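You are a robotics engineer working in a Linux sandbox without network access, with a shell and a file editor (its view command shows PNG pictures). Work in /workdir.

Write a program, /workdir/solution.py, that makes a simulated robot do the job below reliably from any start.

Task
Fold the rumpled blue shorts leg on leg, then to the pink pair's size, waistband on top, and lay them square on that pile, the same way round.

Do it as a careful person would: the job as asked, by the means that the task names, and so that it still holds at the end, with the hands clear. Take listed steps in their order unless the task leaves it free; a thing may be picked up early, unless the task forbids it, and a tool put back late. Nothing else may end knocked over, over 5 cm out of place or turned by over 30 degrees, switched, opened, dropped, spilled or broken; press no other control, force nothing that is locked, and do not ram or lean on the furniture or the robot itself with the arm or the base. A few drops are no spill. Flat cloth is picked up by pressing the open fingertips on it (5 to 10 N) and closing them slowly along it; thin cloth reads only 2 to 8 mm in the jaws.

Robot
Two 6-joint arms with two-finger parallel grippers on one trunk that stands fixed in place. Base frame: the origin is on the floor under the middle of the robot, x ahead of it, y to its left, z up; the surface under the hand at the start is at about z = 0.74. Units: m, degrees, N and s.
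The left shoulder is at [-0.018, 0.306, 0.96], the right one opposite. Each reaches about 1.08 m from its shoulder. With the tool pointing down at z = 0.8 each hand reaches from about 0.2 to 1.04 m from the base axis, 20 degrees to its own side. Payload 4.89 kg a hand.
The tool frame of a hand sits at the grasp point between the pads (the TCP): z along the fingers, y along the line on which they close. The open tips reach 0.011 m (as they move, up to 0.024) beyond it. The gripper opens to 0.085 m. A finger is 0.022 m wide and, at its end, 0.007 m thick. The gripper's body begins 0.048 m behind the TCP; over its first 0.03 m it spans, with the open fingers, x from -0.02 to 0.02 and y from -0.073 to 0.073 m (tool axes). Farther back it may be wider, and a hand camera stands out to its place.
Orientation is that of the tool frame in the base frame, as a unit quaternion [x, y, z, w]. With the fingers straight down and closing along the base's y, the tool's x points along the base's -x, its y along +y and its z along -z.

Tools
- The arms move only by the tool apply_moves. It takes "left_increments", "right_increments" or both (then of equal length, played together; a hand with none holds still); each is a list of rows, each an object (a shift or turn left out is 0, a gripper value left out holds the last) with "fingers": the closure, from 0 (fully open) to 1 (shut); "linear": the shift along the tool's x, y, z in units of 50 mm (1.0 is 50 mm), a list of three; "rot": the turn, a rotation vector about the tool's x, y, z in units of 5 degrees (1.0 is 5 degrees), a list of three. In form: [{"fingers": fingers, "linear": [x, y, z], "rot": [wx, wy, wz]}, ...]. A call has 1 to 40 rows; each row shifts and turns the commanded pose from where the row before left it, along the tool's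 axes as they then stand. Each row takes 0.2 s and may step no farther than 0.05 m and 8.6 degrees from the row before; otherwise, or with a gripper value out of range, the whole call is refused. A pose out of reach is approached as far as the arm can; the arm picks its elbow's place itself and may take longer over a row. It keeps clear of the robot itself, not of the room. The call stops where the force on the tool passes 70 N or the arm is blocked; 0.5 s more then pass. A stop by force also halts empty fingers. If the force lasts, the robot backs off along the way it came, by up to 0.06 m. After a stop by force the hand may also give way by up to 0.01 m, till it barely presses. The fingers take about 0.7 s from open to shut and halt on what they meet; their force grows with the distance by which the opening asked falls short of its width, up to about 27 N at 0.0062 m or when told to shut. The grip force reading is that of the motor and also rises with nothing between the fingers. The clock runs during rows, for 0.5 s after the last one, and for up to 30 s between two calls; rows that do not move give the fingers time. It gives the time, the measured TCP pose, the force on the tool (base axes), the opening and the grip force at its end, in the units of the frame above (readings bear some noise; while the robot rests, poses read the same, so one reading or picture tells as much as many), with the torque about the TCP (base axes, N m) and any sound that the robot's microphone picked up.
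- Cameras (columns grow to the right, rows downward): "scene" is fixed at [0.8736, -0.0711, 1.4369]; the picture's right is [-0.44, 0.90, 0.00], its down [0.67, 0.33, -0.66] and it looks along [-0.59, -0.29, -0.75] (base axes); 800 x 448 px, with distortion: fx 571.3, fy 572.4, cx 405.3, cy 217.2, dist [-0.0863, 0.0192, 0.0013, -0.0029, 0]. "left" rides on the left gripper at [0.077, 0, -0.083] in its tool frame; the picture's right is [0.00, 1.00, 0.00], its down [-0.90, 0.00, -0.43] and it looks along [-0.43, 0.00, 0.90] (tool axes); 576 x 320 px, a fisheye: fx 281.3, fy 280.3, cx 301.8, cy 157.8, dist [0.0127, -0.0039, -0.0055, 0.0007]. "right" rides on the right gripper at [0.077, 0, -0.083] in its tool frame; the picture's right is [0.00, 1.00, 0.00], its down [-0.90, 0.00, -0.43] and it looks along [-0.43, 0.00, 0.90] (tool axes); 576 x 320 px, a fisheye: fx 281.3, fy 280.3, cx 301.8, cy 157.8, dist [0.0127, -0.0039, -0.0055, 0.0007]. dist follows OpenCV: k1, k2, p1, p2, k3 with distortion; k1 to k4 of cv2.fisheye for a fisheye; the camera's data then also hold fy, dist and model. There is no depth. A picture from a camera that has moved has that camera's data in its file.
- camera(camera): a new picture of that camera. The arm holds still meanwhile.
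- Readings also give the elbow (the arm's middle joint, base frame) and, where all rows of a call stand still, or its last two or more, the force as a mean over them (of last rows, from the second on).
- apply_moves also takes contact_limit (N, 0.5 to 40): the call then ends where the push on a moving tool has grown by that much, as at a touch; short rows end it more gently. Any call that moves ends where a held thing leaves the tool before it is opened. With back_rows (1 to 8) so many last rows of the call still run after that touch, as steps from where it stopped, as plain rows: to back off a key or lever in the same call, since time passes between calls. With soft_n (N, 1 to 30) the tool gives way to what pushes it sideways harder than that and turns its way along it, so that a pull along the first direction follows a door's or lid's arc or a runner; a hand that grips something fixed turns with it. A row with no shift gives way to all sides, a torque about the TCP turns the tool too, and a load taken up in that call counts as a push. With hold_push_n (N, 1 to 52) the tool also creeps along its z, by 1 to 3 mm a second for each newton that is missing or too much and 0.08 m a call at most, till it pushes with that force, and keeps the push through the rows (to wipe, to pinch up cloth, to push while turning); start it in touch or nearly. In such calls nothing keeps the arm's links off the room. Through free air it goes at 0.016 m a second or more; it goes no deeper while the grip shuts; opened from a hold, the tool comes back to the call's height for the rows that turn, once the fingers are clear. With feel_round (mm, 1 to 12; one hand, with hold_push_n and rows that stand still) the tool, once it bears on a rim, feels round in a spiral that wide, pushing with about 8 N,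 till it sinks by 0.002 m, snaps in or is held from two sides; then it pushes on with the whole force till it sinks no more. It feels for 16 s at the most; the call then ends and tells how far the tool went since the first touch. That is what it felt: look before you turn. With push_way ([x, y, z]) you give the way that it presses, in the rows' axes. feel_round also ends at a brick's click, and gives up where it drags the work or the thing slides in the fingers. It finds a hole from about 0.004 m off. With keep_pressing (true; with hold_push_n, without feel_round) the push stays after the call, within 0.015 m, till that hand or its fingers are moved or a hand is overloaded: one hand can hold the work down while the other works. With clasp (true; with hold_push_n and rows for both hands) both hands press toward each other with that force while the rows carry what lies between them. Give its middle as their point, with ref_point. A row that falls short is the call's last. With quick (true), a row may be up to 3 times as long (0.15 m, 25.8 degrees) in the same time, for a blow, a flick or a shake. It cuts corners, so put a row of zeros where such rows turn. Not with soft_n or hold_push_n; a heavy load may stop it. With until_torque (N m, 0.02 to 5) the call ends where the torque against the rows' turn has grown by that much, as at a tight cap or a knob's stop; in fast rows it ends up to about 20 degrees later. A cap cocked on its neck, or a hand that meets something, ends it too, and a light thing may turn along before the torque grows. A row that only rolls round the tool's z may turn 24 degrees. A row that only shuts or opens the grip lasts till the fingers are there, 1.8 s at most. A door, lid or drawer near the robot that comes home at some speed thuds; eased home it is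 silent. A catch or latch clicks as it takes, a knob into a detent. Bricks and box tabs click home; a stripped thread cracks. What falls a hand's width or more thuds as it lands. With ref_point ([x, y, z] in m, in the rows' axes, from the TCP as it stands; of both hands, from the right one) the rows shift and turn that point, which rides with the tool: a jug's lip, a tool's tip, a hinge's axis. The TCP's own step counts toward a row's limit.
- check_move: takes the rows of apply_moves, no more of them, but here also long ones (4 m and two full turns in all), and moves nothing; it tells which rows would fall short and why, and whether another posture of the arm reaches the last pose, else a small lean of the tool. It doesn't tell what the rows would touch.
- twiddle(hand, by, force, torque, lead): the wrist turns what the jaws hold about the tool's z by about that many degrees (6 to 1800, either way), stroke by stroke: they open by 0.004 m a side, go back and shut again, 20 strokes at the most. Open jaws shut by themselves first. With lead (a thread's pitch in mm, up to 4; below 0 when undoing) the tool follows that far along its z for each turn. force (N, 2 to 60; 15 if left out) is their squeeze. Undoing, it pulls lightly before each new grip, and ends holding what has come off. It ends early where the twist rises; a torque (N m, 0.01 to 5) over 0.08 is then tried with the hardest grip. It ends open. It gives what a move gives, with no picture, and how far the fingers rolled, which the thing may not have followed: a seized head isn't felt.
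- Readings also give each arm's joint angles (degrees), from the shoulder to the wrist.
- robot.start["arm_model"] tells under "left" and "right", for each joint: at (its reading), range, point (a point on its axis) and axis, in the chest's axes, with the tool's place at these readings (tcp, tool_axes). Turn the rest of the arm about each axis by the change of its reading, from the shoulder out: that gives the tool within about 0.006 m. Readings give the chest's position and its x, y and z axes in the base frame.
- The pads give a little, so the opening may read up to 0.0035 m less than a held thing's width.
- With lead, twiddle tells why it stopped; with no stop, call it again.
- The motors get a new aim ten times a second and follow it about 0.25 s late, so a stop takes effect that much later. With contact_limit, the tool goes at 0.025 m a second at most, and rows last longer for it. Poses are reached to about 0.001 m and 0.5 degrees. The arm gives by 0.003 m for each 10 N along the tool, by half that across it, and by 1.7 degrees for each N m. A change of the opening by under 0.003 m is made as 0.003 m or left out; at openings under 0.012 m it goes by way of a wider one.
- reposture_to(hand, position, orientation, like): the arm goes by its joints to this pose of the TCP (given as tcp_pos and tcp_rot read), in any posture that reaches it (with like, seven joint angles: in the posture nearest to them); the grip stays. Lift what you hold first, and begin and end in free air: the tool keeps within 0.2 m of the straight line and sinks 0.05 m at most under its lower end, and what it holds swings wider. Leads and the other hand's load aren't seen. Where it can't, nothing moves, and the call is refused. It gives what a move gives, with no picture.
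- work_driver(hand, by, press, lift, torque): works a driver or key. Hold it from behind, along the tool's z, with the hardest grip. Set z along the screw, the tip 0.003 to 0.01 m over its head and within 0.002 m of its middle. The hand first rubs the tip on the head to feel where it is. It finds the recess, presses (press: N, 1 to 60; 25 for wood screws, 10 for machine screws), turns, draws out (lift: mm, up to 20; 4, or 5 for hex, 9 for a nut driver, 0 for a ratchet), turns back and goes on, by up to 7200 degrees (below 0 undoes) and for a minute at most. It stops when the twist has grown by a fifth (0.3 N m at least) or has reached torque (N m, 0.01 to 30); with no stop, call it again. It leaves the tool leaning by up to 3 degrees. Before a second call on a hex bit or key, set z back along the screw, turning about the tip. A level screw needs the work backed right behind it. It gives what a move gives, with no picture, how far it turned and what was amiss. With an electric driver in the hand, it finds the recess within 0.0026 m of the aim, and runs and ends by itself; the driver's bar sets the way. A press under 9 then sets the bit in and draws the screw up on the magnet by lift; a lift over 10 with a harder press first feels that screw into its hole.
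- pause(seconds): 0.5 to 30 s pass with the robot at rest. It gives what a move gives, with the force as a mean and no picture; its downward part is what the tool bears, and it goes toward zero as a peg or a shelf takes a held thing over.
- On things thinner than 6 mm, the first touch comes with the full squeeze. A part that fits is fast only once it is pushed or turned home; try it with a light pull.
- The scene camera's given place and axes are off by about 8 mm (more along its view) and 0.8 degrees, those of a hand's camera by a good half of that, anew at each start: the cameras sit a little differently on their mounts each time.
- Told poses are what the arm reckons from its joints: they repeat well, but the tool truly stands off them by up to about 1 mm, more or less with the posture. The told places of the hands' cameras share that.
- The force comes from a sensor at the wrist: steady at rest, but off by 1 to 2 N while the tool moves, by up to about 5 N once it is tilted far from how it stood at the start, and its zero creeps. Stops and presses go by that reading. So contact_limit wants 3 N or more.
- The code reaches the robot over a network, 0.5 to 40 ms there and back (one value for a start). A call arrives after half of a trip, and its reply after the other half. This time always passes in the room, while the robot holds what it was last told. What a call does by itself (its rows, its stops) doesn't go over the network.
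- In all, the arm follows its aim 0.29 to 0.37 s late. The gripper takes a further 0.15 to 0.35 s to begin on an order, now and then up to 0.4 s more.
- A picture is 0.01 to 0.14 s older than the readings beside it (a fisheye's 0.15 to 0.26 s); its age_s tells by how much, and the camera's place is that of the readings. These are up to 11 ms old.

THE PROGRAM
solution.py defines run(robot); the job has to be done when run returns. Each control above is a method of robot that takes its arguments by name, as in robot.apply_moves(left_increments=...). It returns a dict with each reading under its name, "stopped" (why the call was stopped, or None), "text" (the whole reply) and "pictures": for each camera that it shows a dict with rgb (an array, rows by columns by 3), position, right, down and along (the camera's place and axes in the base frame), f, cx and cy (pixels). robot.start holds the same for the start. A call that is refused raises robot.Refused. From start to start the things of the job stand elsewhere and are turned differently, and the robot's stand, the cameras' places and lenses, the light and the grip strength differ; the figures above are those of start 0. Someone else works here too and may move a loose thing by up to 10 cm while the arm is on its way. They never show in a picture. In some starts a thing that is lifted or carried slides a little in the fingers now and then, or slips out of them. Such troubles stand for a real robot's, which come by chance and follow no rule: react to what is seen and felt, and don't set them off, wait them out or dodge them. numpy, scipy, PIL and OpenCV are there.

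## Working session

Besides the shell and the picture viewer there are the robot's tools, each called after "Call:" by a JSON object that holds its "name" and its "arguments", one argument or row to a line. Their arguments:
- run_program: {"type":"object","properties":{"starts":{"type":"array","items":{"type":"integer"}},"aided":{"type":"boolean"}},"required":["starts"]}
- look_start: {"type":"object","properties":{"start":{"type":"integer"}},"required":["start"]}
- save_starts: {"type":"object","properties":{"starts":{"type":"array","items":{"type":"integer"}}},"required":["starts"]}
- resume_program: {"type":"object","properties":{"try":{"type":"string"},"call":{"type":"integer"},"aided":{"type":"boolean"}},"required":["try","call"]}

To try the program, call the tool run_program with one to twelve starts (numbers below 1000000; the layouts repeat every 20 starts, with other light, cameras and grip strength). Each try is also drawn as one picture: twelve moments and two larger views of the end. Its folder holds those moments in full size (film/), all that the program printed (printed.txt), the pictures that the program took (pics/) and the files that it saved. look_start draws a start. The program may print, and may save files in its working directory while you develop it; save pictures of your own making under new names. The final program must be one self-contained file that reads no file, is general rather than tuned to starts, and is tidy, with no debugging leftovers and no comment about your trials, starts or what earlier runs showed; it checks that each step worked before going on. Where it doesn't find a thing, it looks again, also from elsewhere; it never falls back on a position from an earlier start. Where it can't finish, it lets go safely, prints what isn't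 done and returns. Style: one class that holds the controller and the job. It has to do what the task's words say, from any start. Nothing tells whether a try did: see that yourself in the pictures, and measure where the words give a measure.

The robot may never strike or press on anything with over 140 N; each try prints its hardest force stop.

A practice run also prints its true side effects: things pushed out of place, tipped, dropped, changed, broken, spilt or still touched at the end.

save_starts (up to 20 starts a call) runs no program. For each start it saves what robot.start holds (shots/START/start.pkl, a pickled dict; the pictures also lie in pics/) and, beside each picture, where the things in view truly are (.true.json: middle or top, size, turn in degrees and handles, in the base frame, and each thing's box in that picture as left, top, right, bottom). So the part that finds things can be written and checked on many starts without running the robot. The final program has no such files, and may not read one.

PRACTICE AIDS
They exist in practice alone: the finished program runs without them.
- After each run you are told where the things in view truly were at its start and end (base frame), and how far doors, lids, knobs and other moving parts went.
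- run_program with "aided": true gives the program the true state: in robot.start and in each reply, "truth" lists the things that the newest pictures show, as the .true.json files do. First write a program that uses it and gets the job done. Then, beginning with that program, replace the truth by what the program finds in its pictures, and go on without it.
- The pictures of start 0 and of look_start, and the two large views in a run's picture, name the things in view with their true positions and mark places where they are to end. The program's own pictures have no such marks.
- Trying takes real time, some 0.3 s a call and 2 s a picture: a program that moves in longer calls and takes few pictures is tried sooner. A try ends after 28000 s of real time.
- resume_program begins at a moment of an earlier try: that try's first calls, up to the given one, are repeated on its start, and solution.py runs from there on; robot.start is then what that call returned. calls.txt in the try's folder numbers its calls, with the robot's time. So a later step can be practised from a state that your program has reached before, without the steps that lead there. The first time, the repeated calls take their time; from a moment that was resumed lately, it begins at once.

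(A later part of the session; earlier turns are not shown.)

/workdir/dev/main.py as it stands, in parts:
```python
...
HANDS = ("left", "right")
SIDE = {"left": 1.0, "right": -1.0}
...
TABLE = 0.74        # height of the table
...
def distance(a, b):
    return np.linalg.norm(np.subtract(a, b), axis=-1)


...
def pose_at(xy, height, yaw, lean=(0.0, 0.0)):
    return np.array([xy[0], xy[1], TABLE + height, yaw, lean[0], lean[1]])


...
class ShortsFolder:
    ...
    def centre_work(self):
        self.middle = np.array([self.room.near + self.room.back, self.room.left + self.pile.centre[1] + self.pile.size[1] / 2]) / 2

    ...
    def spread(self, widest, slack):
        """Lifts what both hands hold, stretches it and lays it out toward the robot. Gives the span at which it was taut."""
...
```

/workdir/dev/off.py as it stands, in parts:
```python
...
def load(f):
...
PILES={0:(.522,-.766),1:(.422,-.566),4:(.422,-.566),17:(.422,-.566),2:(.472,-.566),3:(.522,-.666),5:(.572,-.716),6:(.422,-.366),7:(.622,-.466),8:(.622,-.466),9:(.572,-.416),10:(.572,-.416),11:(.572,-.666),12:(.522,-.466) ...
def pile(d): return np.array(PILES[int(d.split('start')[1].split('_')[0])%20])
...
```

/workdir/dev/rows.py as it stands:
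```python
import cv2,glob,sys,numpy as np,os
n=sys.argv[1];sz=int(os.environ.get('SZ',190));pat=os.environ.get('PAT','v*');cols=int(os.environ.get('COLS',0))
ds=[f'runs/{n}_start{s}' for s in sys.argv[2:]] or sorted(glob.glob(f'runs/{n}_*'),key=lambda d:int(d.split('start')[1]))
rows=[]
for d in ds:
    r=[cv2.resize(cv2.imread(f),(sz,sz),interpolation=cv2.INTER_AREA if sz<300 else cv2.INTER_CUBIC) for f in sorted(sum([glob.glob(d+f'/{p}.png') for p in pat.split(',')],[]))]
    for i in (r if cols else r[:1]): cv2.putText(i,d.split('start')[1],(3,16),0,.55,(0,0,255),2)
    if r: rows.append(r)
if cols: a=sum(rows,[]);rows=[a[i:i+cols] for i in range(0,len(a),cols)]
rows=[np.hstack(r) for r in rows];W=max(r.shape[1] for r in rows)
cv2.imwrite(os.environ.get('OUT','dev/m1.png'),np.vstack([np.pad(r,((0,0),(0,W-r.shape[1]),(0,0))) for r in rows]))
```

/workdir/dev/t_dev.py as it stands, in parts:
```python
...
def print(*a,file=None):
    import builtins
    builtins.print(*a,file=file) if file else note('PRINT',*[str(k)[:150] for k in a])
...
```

View /workdir/dev/m1.png

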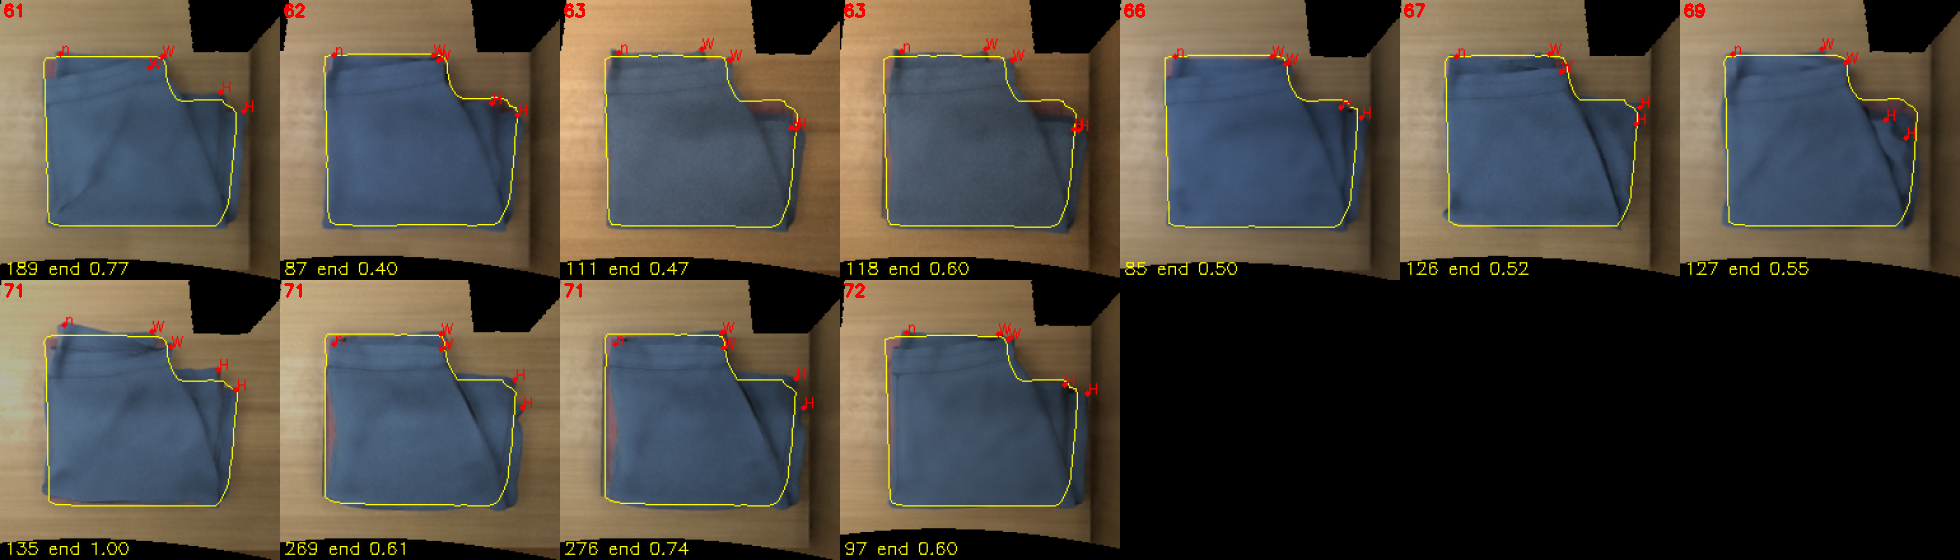

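```bash
cd /workdir && SZ=220 COLS=9 python3 dev/rows.py 037 60 65 && cp dev/m1.png dev/m2.png; SZ=220 COLS=9 python3 dev/rows.py 037 78 98
```

```text
(no output)
```

View /workdir/dev/m2.png

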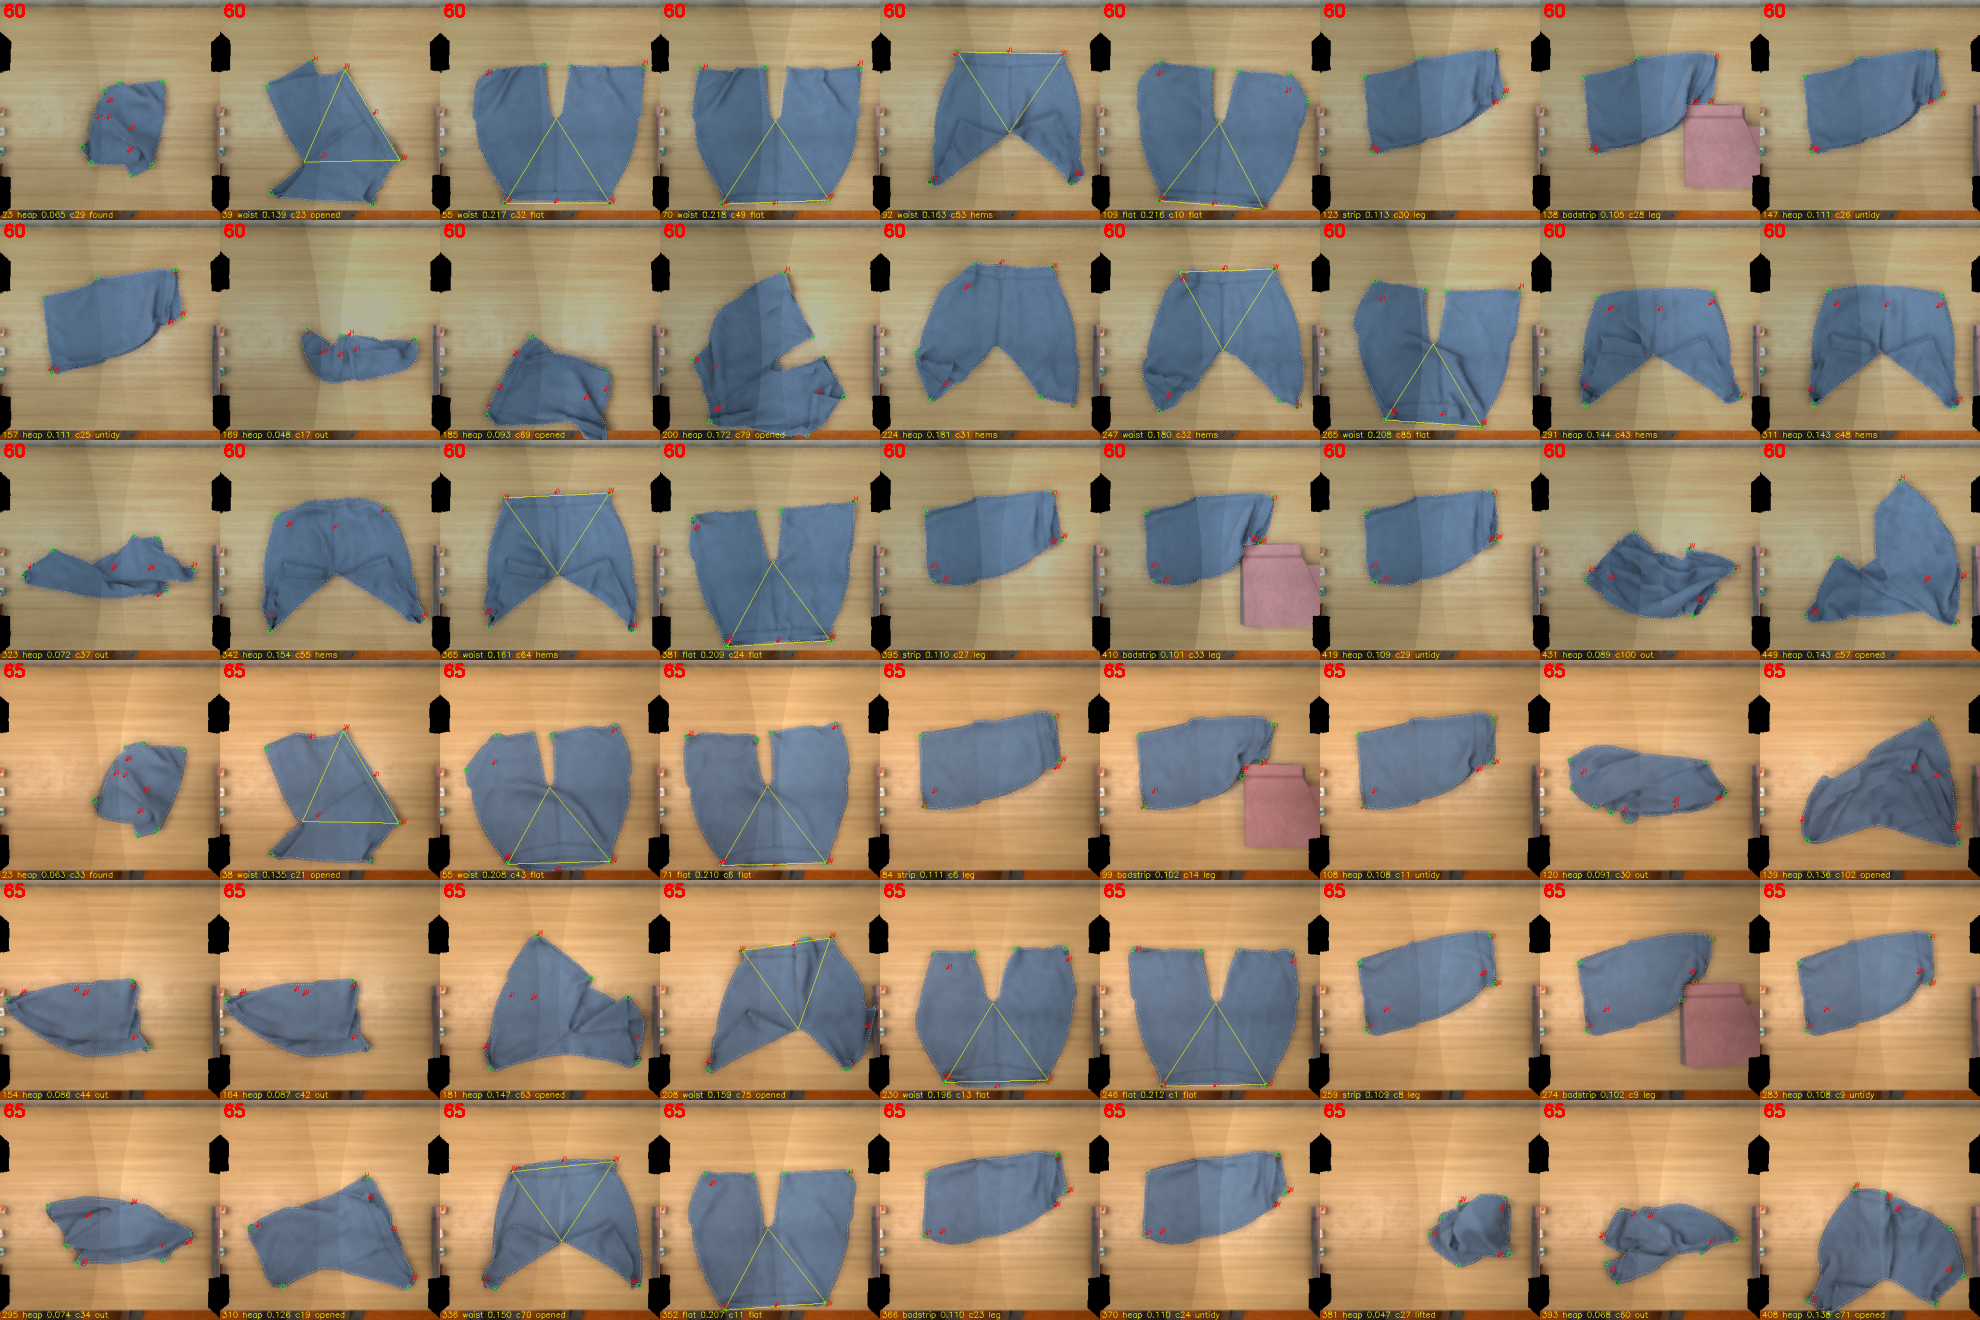

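View /workdir/dev/m1.png

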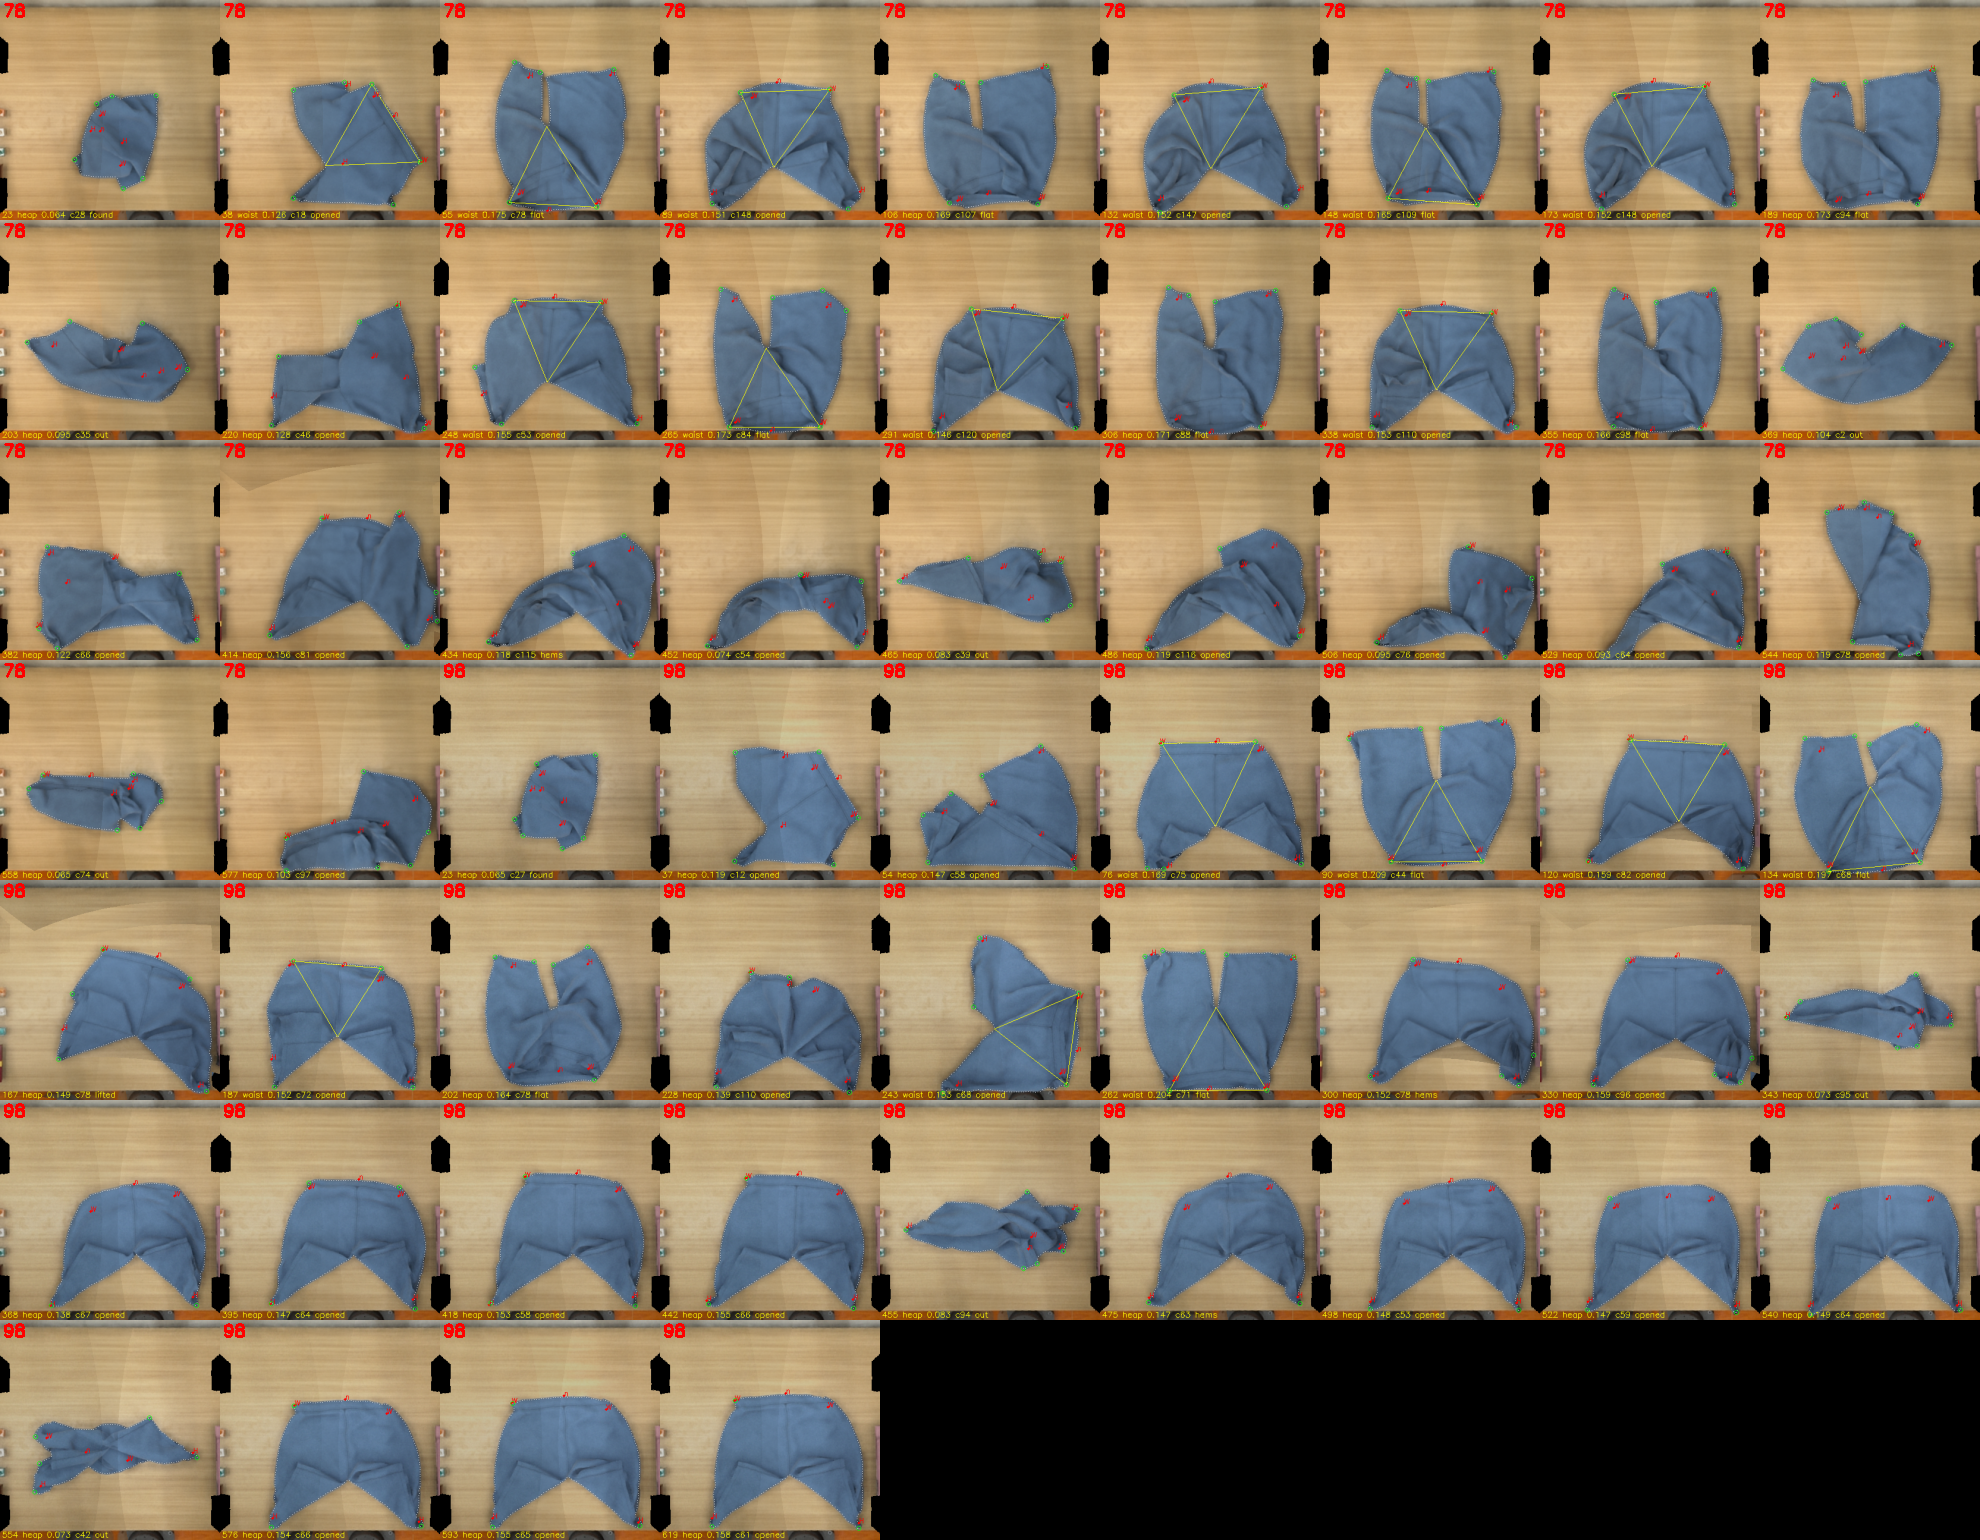

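```bash
cd /workdir; cat > dev/sw.py <<'EOF'
import sys;sys.path.insert(0,'/workdir/dev')
from off import *
from main import *
def job(k):
    P=np.array(PILES[k]);j=M.ShortsFolder(NS(start={}));j.room=NS(near=P[0]-.222,back=P[0]+.46,side=P[1]-.18,left=P[1]+.85);j.pile=NS(centre=P,size=np.array([.268,.302]),up=np.array([1,0.]),out=np.array([0,-1.]));j.centre_work();return j
def sim(k,span,slack,yaws=(0,0)):
    j=job(k);cur={h:pose_at((j.middle[0],j.middle[1]+SIDE[h]*span/2),.02,y) for h,y in zip(HANDS,yaws)}
    j.pose=lambda h:cur[h];j.holds=lambda h:True;j.tension=lambda:3;j.release=lambda *a:0
    def follow(path,speed,opening=None):
        t=0;o=[]
        for g in path:
            t+=.2*(int(max(max(distance(g[h][:3],cur[h][:3])/(.2*speed),distance(g[h][3:],cur[h][3:])/(15 if speed>.22 else 7)) for h in g))+1);cur.update(g)
            o.append('%.1f:(%.2f %.2f %.0f)'%(t,g['left'][0],g['left'][2]-TABLE,g['left'][4]))
        if speed>.23: print(k,span,*o)
    j.follow=follow;j.spread(span,slack)
if __name__=='__main__':
    for k in (1,12,9,7,18):
        sim(k,.6,.015);sim(k,.33,.015);sim(k,.33,0)
EOF
python3 dev/sw.py; ls runs/037_start98/film | head -20
```

```text
1 0.6 0.2:(0.56 0.53 0) 0.4:(0.65 0.53 0) 0.6:(0.75 0.53 11) 1.0:(0.84 0.53 24) 1.2:(0.84 0.47 19) 1.4:(0.84 0.42 18) 1.8:(0.79 0.35 0) 2.0:(0.74 0.33 0) 2.2:(0.69 0.31 0) 2.4:(0.63 0.25 0) 2.6:(0.56 0.19 0) 2.8:(0.49 0.13 0) 3.0:(0.42 0.07 0) 3.2:(0.35 0.01 0)
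1 0.33 0.2:(0.54 0.52 0) 0.4:(0.61 0.51 0) 0.6:(0.69 0.51 1) 0.8:(0.77 0.50 10) 1.0:(0.84 0.49 19) 1.4:(0.78 0.43 5) 1.6:(0.72 0.38 0) 1.8:(0.66 0.32 0) 2.0:(0.60 0.27 0) 2.2:(0.54 0.21 0) 2.4:(0.48 0.16 0) 2.6:(0.42 0.11 0) 2.8:(0.37 0.06 0) 3.0:(0.32 0.01 0)
1 0.33 0.2:(0.56 0.53 0) 0.4:(0.65 0.53 2) 0.6:(0.75 0.53 13) 0.8:(0.84 0.53 26) 1.0:(0.84 0.45 18) 1.4:(0.78 0.40 2) 1.6:(0.71 0.34 0) 1.8:(0.65 0.29 0) 2.0:(0.58 0.23 0) 2.2:(0.52 0.18 0) 2.4:(0.45 0.12 0) 2.6:(0.39 0.07 0) 2.8:(0.32 0.01 0)
12 0.6 0.2:(0.56 0.53 0) 0.4:(0.66 0.53 0) 0.6:(0.75 0.53 8) 0.8:(0.85 0.53 21) 1.0:(0.94 0.53 36) 1.2:(0.94 0.47 29) 1.4:(0.94 0.42 24) 1.8:(0.89 0.35 8) 2.0:(0.83 0.33 0) 2.2:(0.78 0.31 0) 2.4:(0.72 0.26 0) 2.6:(0.66 0.21 0) 2.8:(0.59 0.16 0) 3.0:(0.53 0.11 0) 3.2:(0.47 0.06 0) 3.4:(0.41 0.01 0)
12 0.33 0.2:(0.56 0.52 0) 0.4:(0.65 0.51 0) 0.6:(0.73 0.51 5) 0.8:(0.82 0.50 16) 1.0:(0.91 0.49 28) 1.4:(0.84 0.43 13) 1.6:(0.78 0.38 0) 1.8:(0.71 0.32 0) 2.0:(0.65 0.27 0) 2.2:(0.58 0.21 0) 2.4:(0.52 0.16 0) 2.6:(0.46 0.11 0) 2.8:(0.41 0.06 0) 3.0:(0.35 0.01 0)
12 0.33 0.2:(0.56 0.53 0) 0.4:(0.65 0.53 0) 0.6:(0.73 0.53 7) 0.8:(0.82 0.53 19) 1.0:(0.91 0.53 32) 1.2:(0.91 0.45 23) 1.6:(0.84 0.40 6) 1.8:(0.77 0.34 0) 2.0:(0.70 0.29 0) 2.2:(0.63 0.23 0) 2.4:(0.56 0.18 0) 2.6:(0.49 0.12 0) 2.8:(0.42 0.07 0) 3.0:(0.35 0.01 0)
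9 0.6 0.2:(0.61 0.53 0) 0.4:(0.71 0.53 0) 0.6:(0.80 0.53 13) 0.8:(0.90 0.53 27) 1.2:(0.99 0.53 43) 1.4:(0.99 0.47 37) 1.6:(0.99 0.42 31) 2.0:(0.94 0.35 15) 2.2:(0.88 0.33 4) 2.4:(0.83 0.31 0) 2.6:(0.77 0.26 0) 2.8:(0.71 0.21 0) 3.0:(0.64 0.16 0) 3.2:(0.58 0.11 0) 3.4:(0.52 0.06 0) 3.6:(0.46 0.01 0)
9 0.33 0.2:(0.61 0.52 0) 0.4:(0.70 0.51 0) 0.6:(0.78 0.51 10) 0.8:(0.87 0.50 22) 1.0:(0.96 0.49 35) 1.4:(0.89 0.43 19) 1.8:(0.83 0.38 3) 2.0:(0.76 0.32 0) 2.2:(0.70 0.27 0) 2.4:(0.63 0.21 0) 2.6:(0.57 0.16 0) 2.8:(0.51 0.11 0) 3.0:(0.46 0.06 0) 3.2:(0.40 0.01 0)
9 0.33 0.2:(0.61 0.53 0) 0.4:(0.70 0.53 0) 0.6:(0.78 0.53 12) 0.8:(0.87 0.53 24) 1.2:(0.96 0.53 38) 1.4:(0.96 0.45 29) 1.8:(0.89 0.40 12) 2.2:(0.82 0.34 0) 2.4:(0.75 0.29 0) 2.6:(0.68 0.23 0) 2.8:(0.61 0.18 0) 3.0:(0.54 0.12 0) 3.2:(0.47 0.07 0) 3.4:(0.40 0.01 0)
7 0.6 0.2:(0.66 0.53 0) 0.4:(0.75 0.53 8) 0.6:(0.85 0.53 21) 0.8:(0.94 0.53 35) 1.2:(1.03 0.53 53) 1.4:(1.03 0.47 46) 1.6:(1.03 0.42 40) 2.0:(0.98 0.35 23) 2.2:(0.93 0.33 12) 2.4:(0.87 0.31 2) 2.6:(0.81 0.26 0) 2.8:(0.75 0.21 0) 3.0:(0.69 0.16 0) 3.2:(0.63 0.11 0) 3.4:(0.57 0.06 0) 3.6:(0.51 0.01 0)
7 0.33 0.2:(0.66 0.52 0) 0.4:(0.75 0.51 7) 0.6:(0.83 0.51 18) 0.8:(0.92 0.50 31) 1.2:(1.01 0.49 46) 1.6:(0.94 0.43 28) 2.0:(0.88 0.38 13) 2.2:(0.81 0.32 0) 2.4:(0.75 0.27 0) 2.6:(0.68 0.21 0) 2.8:(0.62 0.16 0) 3.0:(0.56 0.11 0) 3.2:(0.51 0.06 0) 3.4:(0.45 0.01 0)
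7 0.33 0.2:(0.66 0.53 0) 0.4:(0.75 0.53 8) 0.6:(0.83 0.53 20) 0.8:(0.92 0.53 34) 1.2:(1.01 0.53 50) 1.4:(1.01 0.45 40) 1.8:(0.94 0.40 22) 2.2:(0.87 0.34 6) 2.4:(0.80 0.29 0) 2.6:(0.73 0.23 0) 2.8:(0.66 0.18 0) 3.0:(0.59 0.12 0) 3.2:(0.52 0.07 0) 3.4:(0.45 0.01 0)
18 0.6 0.2:(0.76 0.53 9) 0.4:(0.85 0.53 21) 0.6:(0.94 0.53 35) 1.0:(1.03 0.53 53) 1.2:(1.03 0.47 46) 1.4:(1.03 0.42 40) 1.8:(0.98 0.35 24) 2.0:(0.93 0.33 14) 2.2:(0.88 0.31 3) 2.4:(0.81 0.25 0) 2.6:(0.75 0.19 0) 2.8:(0.68 0.13 0) 3.0:(0.61 0.07 0) 3.2:(0.54 0.01 0)
18 0.33 0.2:(0.76 0.52 10) 0.4:(0.85 0.51 21) 0.6:(0.94 0.50 34) 1.0:(1.03 0.49 50) 1.4:(0.97 0.43 33) 1.8:(0.92 0.38 19) 2.2:(0.86 0.32 6) 2.4:(0.80 0.27 0) 2.6:(0.74 0.21 0) 2.8:(0.69 0.16 0) 3.0:(0.64 0.11 0) 3.2:(0.59 0.06 0) 3.4:(0.54 0.01 0)
18 0.33 0.2:(0.76 0.53 10) 0.4:(0.85 0.53 23) 0.6:(0.94 0.53 36) 1.0:(1.03 0.53 54) 1.2:(1.03 0.45 45) 1.6:(0.96 0.39 25) 2.0:(0.89 0.32 8) 2.2:(0.82 0.26 0) 2.4:(0.75 0.20 0) 2.6:(0.68 0.14 0) 2.8:(0.61 0.07 0) 3.0:(0.54 0.01 0)
00_0s.png
01_44s.png
02_90s.png
03_144s.png
04_214s.png
05_307s.png
06_385s.png
07_533s.png
08_745s.png
09_929s.png
10_1096s.png
11_1268s.png
```

View /workdir/runs/037_start98/film.png

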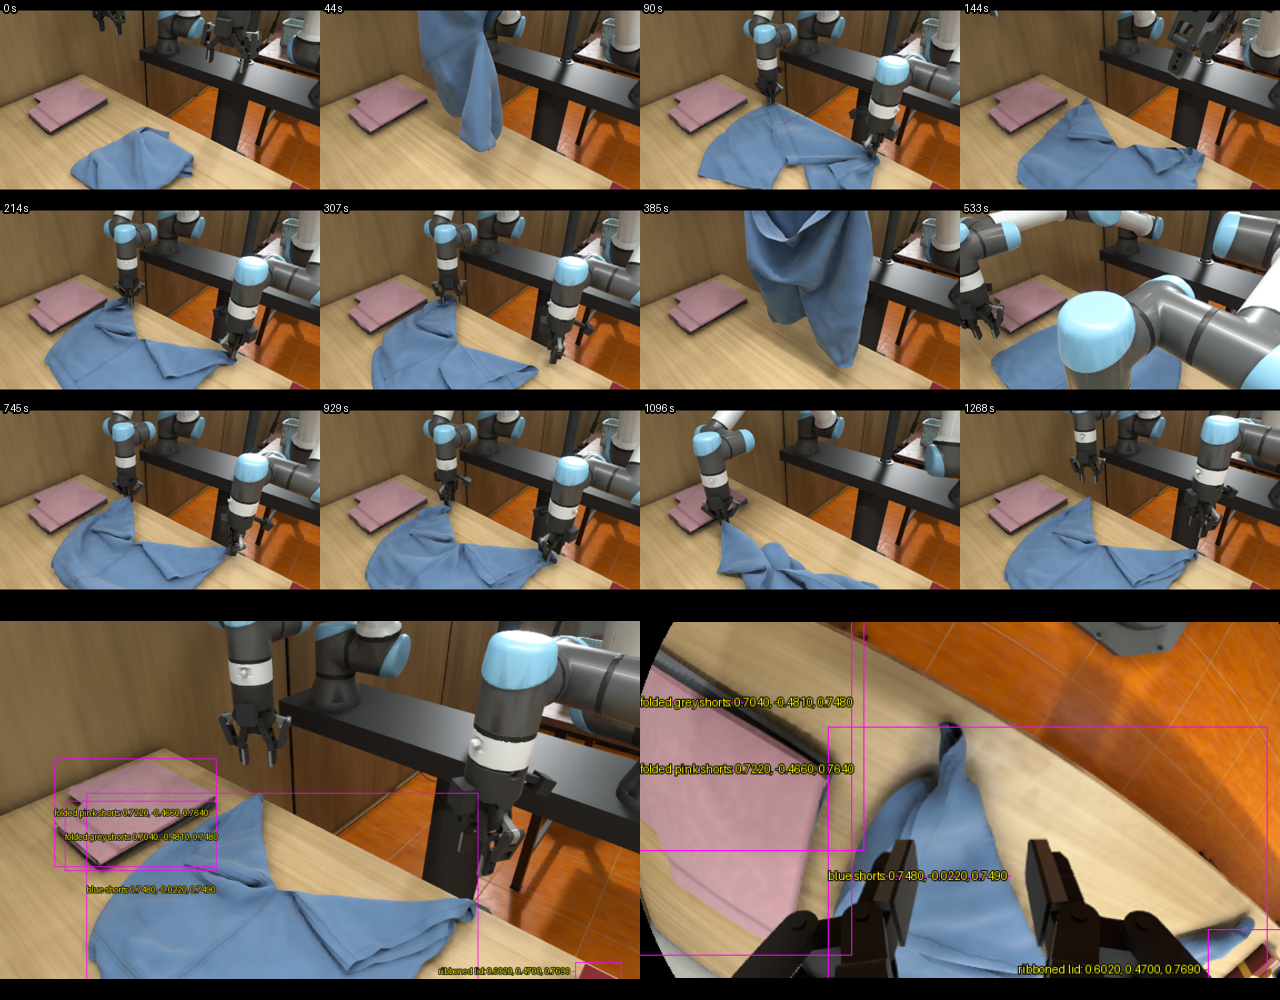

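```bash
cd /workdir && cat > dev/hh.py <<'EOF'
import sys,pickle;sys.path.insert(0,'/workdir/dev')
from off import *
rows=[]
for run in sys.argv[1:]:
  for d,n,tag,s,T in pickle.load(open(f'/tmp/db{run}.pkl','rb')):
    if T[0] is None: continue
    H1,H2,W1,W2,N=T[0];P=pile(d)
    if max(H1[0],H2[0])>P[0]+.02 or abs(H1[1]-H2[1])<.38 or min(W1[0],W2[0])<H1[0]+.25: continue
    taut=var=None
    for l in open(f'runs/{d}/log.txt'):
        if '# taut' in l: taut=float(l.split()[2])
        if 'PRINT var' in l: var=l.split('var')[1].strip()
        if l.startswith(f'[{n}]'): break
    t=[round(M.distance(s.outline,p[:2]).min()*1000) for p in sorted((W1,W2),key=lambda p:-p[1])+[N]]
    rows.append((var or '',P[0],d[:3]+d[9:].rjust(4),n,taut,'A' if H1[1]>H2[1] else 'B',t,round(s.outline[:,0].max()-s.outline[:,0].min(),2),tag))
for r in sorted(rows): print(*r)
EOF
python3 dev/hh.py 031 032 033 034 035 036 037
```

```text
 0.422 031  21 119 0.585 B [1, 5, 7] 0.44 waist
 0.422 031  21 160 0.63 B [5, 2, 10] 0.45 waist
 0.422 031  26 97 0.527 A [10, 2, 5] 0.43 heap
 0.422 031  26 154 0.602 B [2, 6, 4] 0.47 heap
 0.422 031  36 90 0.576 A [3, 4, 7] 0.45 waist
 0.422 034  16 113 0.567 A [7, 5, 13] 0.43 waist
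 0.422 035 104 133 0.583 A [2, 4, 5] 0.43 waist
 0.422 035 104 230 0.369 B [2, 1, 2] 0.48 heap
 0.422 035 104 267 0.602 B [2, 2, 4] 0.44 waist
 0.422 035 116 98 0.47 B [9, 4, 27] 0.4 waist
 0.422 035 116 218 0.608 B [8, 5, 8] 0.42 waist
 0.422 037  61 77 0.567 B [0, 11, 6] 0.44 waist
 0.422 037  61 129 0.659 B [2, 5, 6] 0.45 waist
 0.472 031  33 95 0.626 A [3, 9, 7] 0.47 waist
 0.472 035 119 175 0.614 A [1, 6, 6] 0.45 waist
 0.472 035 119 278 0.566 A [1, 6, 5] 0.4 waist
 0.472 036  53 113 0.654 A [1, 1, 5] 0.45 waist
 0.522 031  20 123 0.59 B [4, 3, 4] 0.47 waist
 0.522 031  23 125 0.591 B [4, 2, 3] 0.44 waist
 0.522 034   0 172 0.639 B [3, 6, 5] 0.44 waist
 0.522 035 100 74 0.574 A [36, 3, 1] 0.45 waist
 0.522 035 100 114 0.519 A [36, 3, 2] 0.43 waist
 0.522 035 100 154 0.52 A [34, 1, 1] 0.42 waist
 0.522 035 100 192 0.518 A [27, 2, 1] 0.4 waist
 0.522 035 100 322 0.627 A [2, 3, 6] 0.41 waist
 0.522 036  40 115 0.639 A [2, 4, 4] 0.46 waist
 0.522 036  43 86 0.551 A [1, 4, 3] 0.45 waist
 0.522 037  60 92 0.659 A [5, 7, 7] 0.45 waist
 0.522 037  60 224 0.615 A [45, 3, 7] 0.48 heap
 0.522 037  60 247 0.625 A [18, 3, 7] 0.48 waist
 0.522 037  60 291 0.605 A [48, 25, 70] 0.39 heap
 0.522 037  60 311 0.603 A [41, 30, 66] 0.41 heap
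 0.522 037  60 342 0.595 A [47, 17, 93] 0.45 heap
 0.522 037  60 365 0.615 A [3, 1, 7] 0.46 waist
 0.572 031  25 118 0.494 B [3, 5, 2] 0.44 heap
 0.572 031  25 153 0.639 B [4, 1, 4] 0.49 waist
 0.572 031  30 129 0.578 A [5, 4, 4] 0.45 waist
 0.572 034   9 135 0.662 A [3, 7, 7] 0.45 waist
 0.572 034  11 75 0.565 B [3, 3, 9] 0.43 waist
 0.572 035 105 165 0.617 B [2, 6, 5] 0.45 waist
 0.572 035 105 297 0.468 A [2, 3, 27] 0.45 waist
 0.572 035 110 80 0.658 B [6, 1, 9] 0.45 waist
 0.572 036  51 110 0.634 A [15, 9, 6] 0.46 waist
 0.572 037  65 208 0.524 B [8, 3, 4] 0.45 waist
 0.572 037  65 336 0.592 A [2, 2, 4] 0.43 waist
 0.572 037  69 80 0.625 B [1, 1, 5] 0.44 waist
 0.572 037  71 78 0.582 B [2, 3, 4] 0.4 waist
 0.572 037  71 210 0.646 A [2, 4, 4] 0.45 waist
 0.622 031  27 143 0.643 A [2, 3, 4] 0.46 waist
 0.622 031  28 75 0.64 B [2, 8, 7] 0.44 heap
 0.622 031  28 97 0.619 B [4, 6, 7] 0.46 waist
 0.622 035 108 78 0.598 B [29, 22, 37] 0.45 heap
 0.622 035 108 101 0.603 B [4, 5, 8] 0.47 waist
 0.622 035 108 173 0.606 B [4, 6, 7] 0.45 waist
 0.622 037  67 80 0.656 B [2, 1, 4] 0.45 waist
 0.722 034  18 159 0.648 A [1, 4, 3] 0.46 waist
 0.722 034  18 195 0.519 B [3, 11, 2] 0.44 waist
 0.722 035 118 80 0.588 B [3, 13, 2] 0.41 waist
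 0.722 035 118 122 0.468 B [16, 14, 1] 0.37 waist
 0.722 035 118 160 0.575 A [11, 0, 3] 0.45 waist
 0.722 035 118 236 0.601 A [17, 5, 12] 0.42 waist
 0.722 035 118 275 0.539 A [15, 6, 6] 0.45 waist
 0.722 035 118 317 0.55 A [11, 5, 10] 0.4 heap
 0.722 036  58 102 0.524 A [0, 13, 4] 0.45 heap
 0.722 036  58 134 0.573 A [1, 5, 5] 0.41 heap
 0.722 037  78 89 0.547 B [28, 1, 3] 0.42 waist
 0.722 037  78 132 0.539 B [35, 1, 3] 0.43 waist
 0.722 037  78 173 0.526 B [24, 2, 4] 0.42 waist
 0.722 037  78 248 0.531 B [16, 1, 3] 0.43 waist
 0.722 037  78 291 0.518 B [15, 1, 2] 0.42 waist
 0.722 037  78 338 0.52 B [19, 1, 3] 0.43 waist
 0.722 037  78 414 0.527 B [4, 8, 6] 0.46 heap
 0.722 037  98 76 0.544 B [4, 16, 3] 0.43 waist
 0.722 037  98 120 0.575 B [5, 23, 9] 0.43 waist
 0.722 037  98 167 0.272 B [3, 35, 8] 0.48 heap
 0.722 037  98 187 0.535 B [1, 32, 4] 0.43 waist
 0.722 037  98 228 0.472 B [5, 40, 4] 0.4 heap
 0.722 037  98 300 0.601 B [25, 45, 9] 0.43 heap
 0.722 037  98 330 0.58 B [15, 28, 8] 0.44 heap
 0.722 037  98 368 0.587 B [41, 26, 2] 0.41 heap
 0.722 037  98 395 0.578 B [4, 25, 5] 0.43 heap
 0.722 037  98 418 0.58 B [3, 23, 5] 0.45 heap
 0.722 037  98 442 0.579 B [2, 25, 5] 0.45 heap
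 0.722 037  98 475 0.602 B [31, 32, 6] 0.44 heap
 0.722 037  98 498 0.582 B [25, 28, 5] 0.44 heap
 0.722 037  98 522 0.557 B [26, 40, 37] 0.43 heap
 0.722 037  98 540 0.538 B [29, 39, 42] 0.43 heap
 0.722 037  98 576 0.583 B [2, 26, 5] 0.43 heap
 0.722 037  98 593 0.555 B [3, 25, 4] 0.44 heap
 0.722 037  98 619 0.588 B [1, 25, 5] 0.45 heap
```

```bash
cd /workdir && cat > dev/zoom.py <<'EOF'
import sys,pickle;sys.path.insert(0,'/workdir/dev')
from off import *
ims=[];DB={}
for a in sys.argv[1:]:
    run,st,n=a.split(':');R=DB.setdefault(run,None) or pickle.load(open(f'/tmp/db{run}.pkl','rb'));DB[run]=R
    for d,k,tag,s,T in R:
        if d.endswith('start'+st) and str(k) in n.split(','):
            g=s.rgb.astype(np.float32);m=np.median(g[150:190,150:210].sum(2));g=np.clip((g/m*330-110)*2.2+130,0,255).astype(np.uint8)[...,::-1].copy()
            g=cv2.resize(g,None,fx=1.5,fy=1.5,interpolation=cv2.INTER_CUBIC)
            if T[0] is not None:
              for c,p in zip('HHWWn',T[0]):
                q=tuple(map(int,(1.5*(180-(p[:2]-s.centre)/M.CELL))[::-1].round()));cv2.circle(g,q,2,(0,0,255),-1);cv2.putText(g,c+'%.0f'%(p[2]*1000-740),q,0,.4,(0,0,255),1)
            g=g[60:500,20:520].copy();cv2.putText(g,f'{st} {k} {tag}',(2,12),0,.45,(0,0,255),1);ims.append(g)
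c=min(4,len(ims));ims+=[ims[0]*0]*(-len(ims)%c)
cv2.imwrite('dev/m1.png',np.vstack([np.hstack(ims[i:i+c]) for i in range(0,len(ims),c)]))
EOF
python3 dev/zoom.py 037:98:76,368,418,498 037:78:89,248 037:60:291,365
```

```text
(no output)
```

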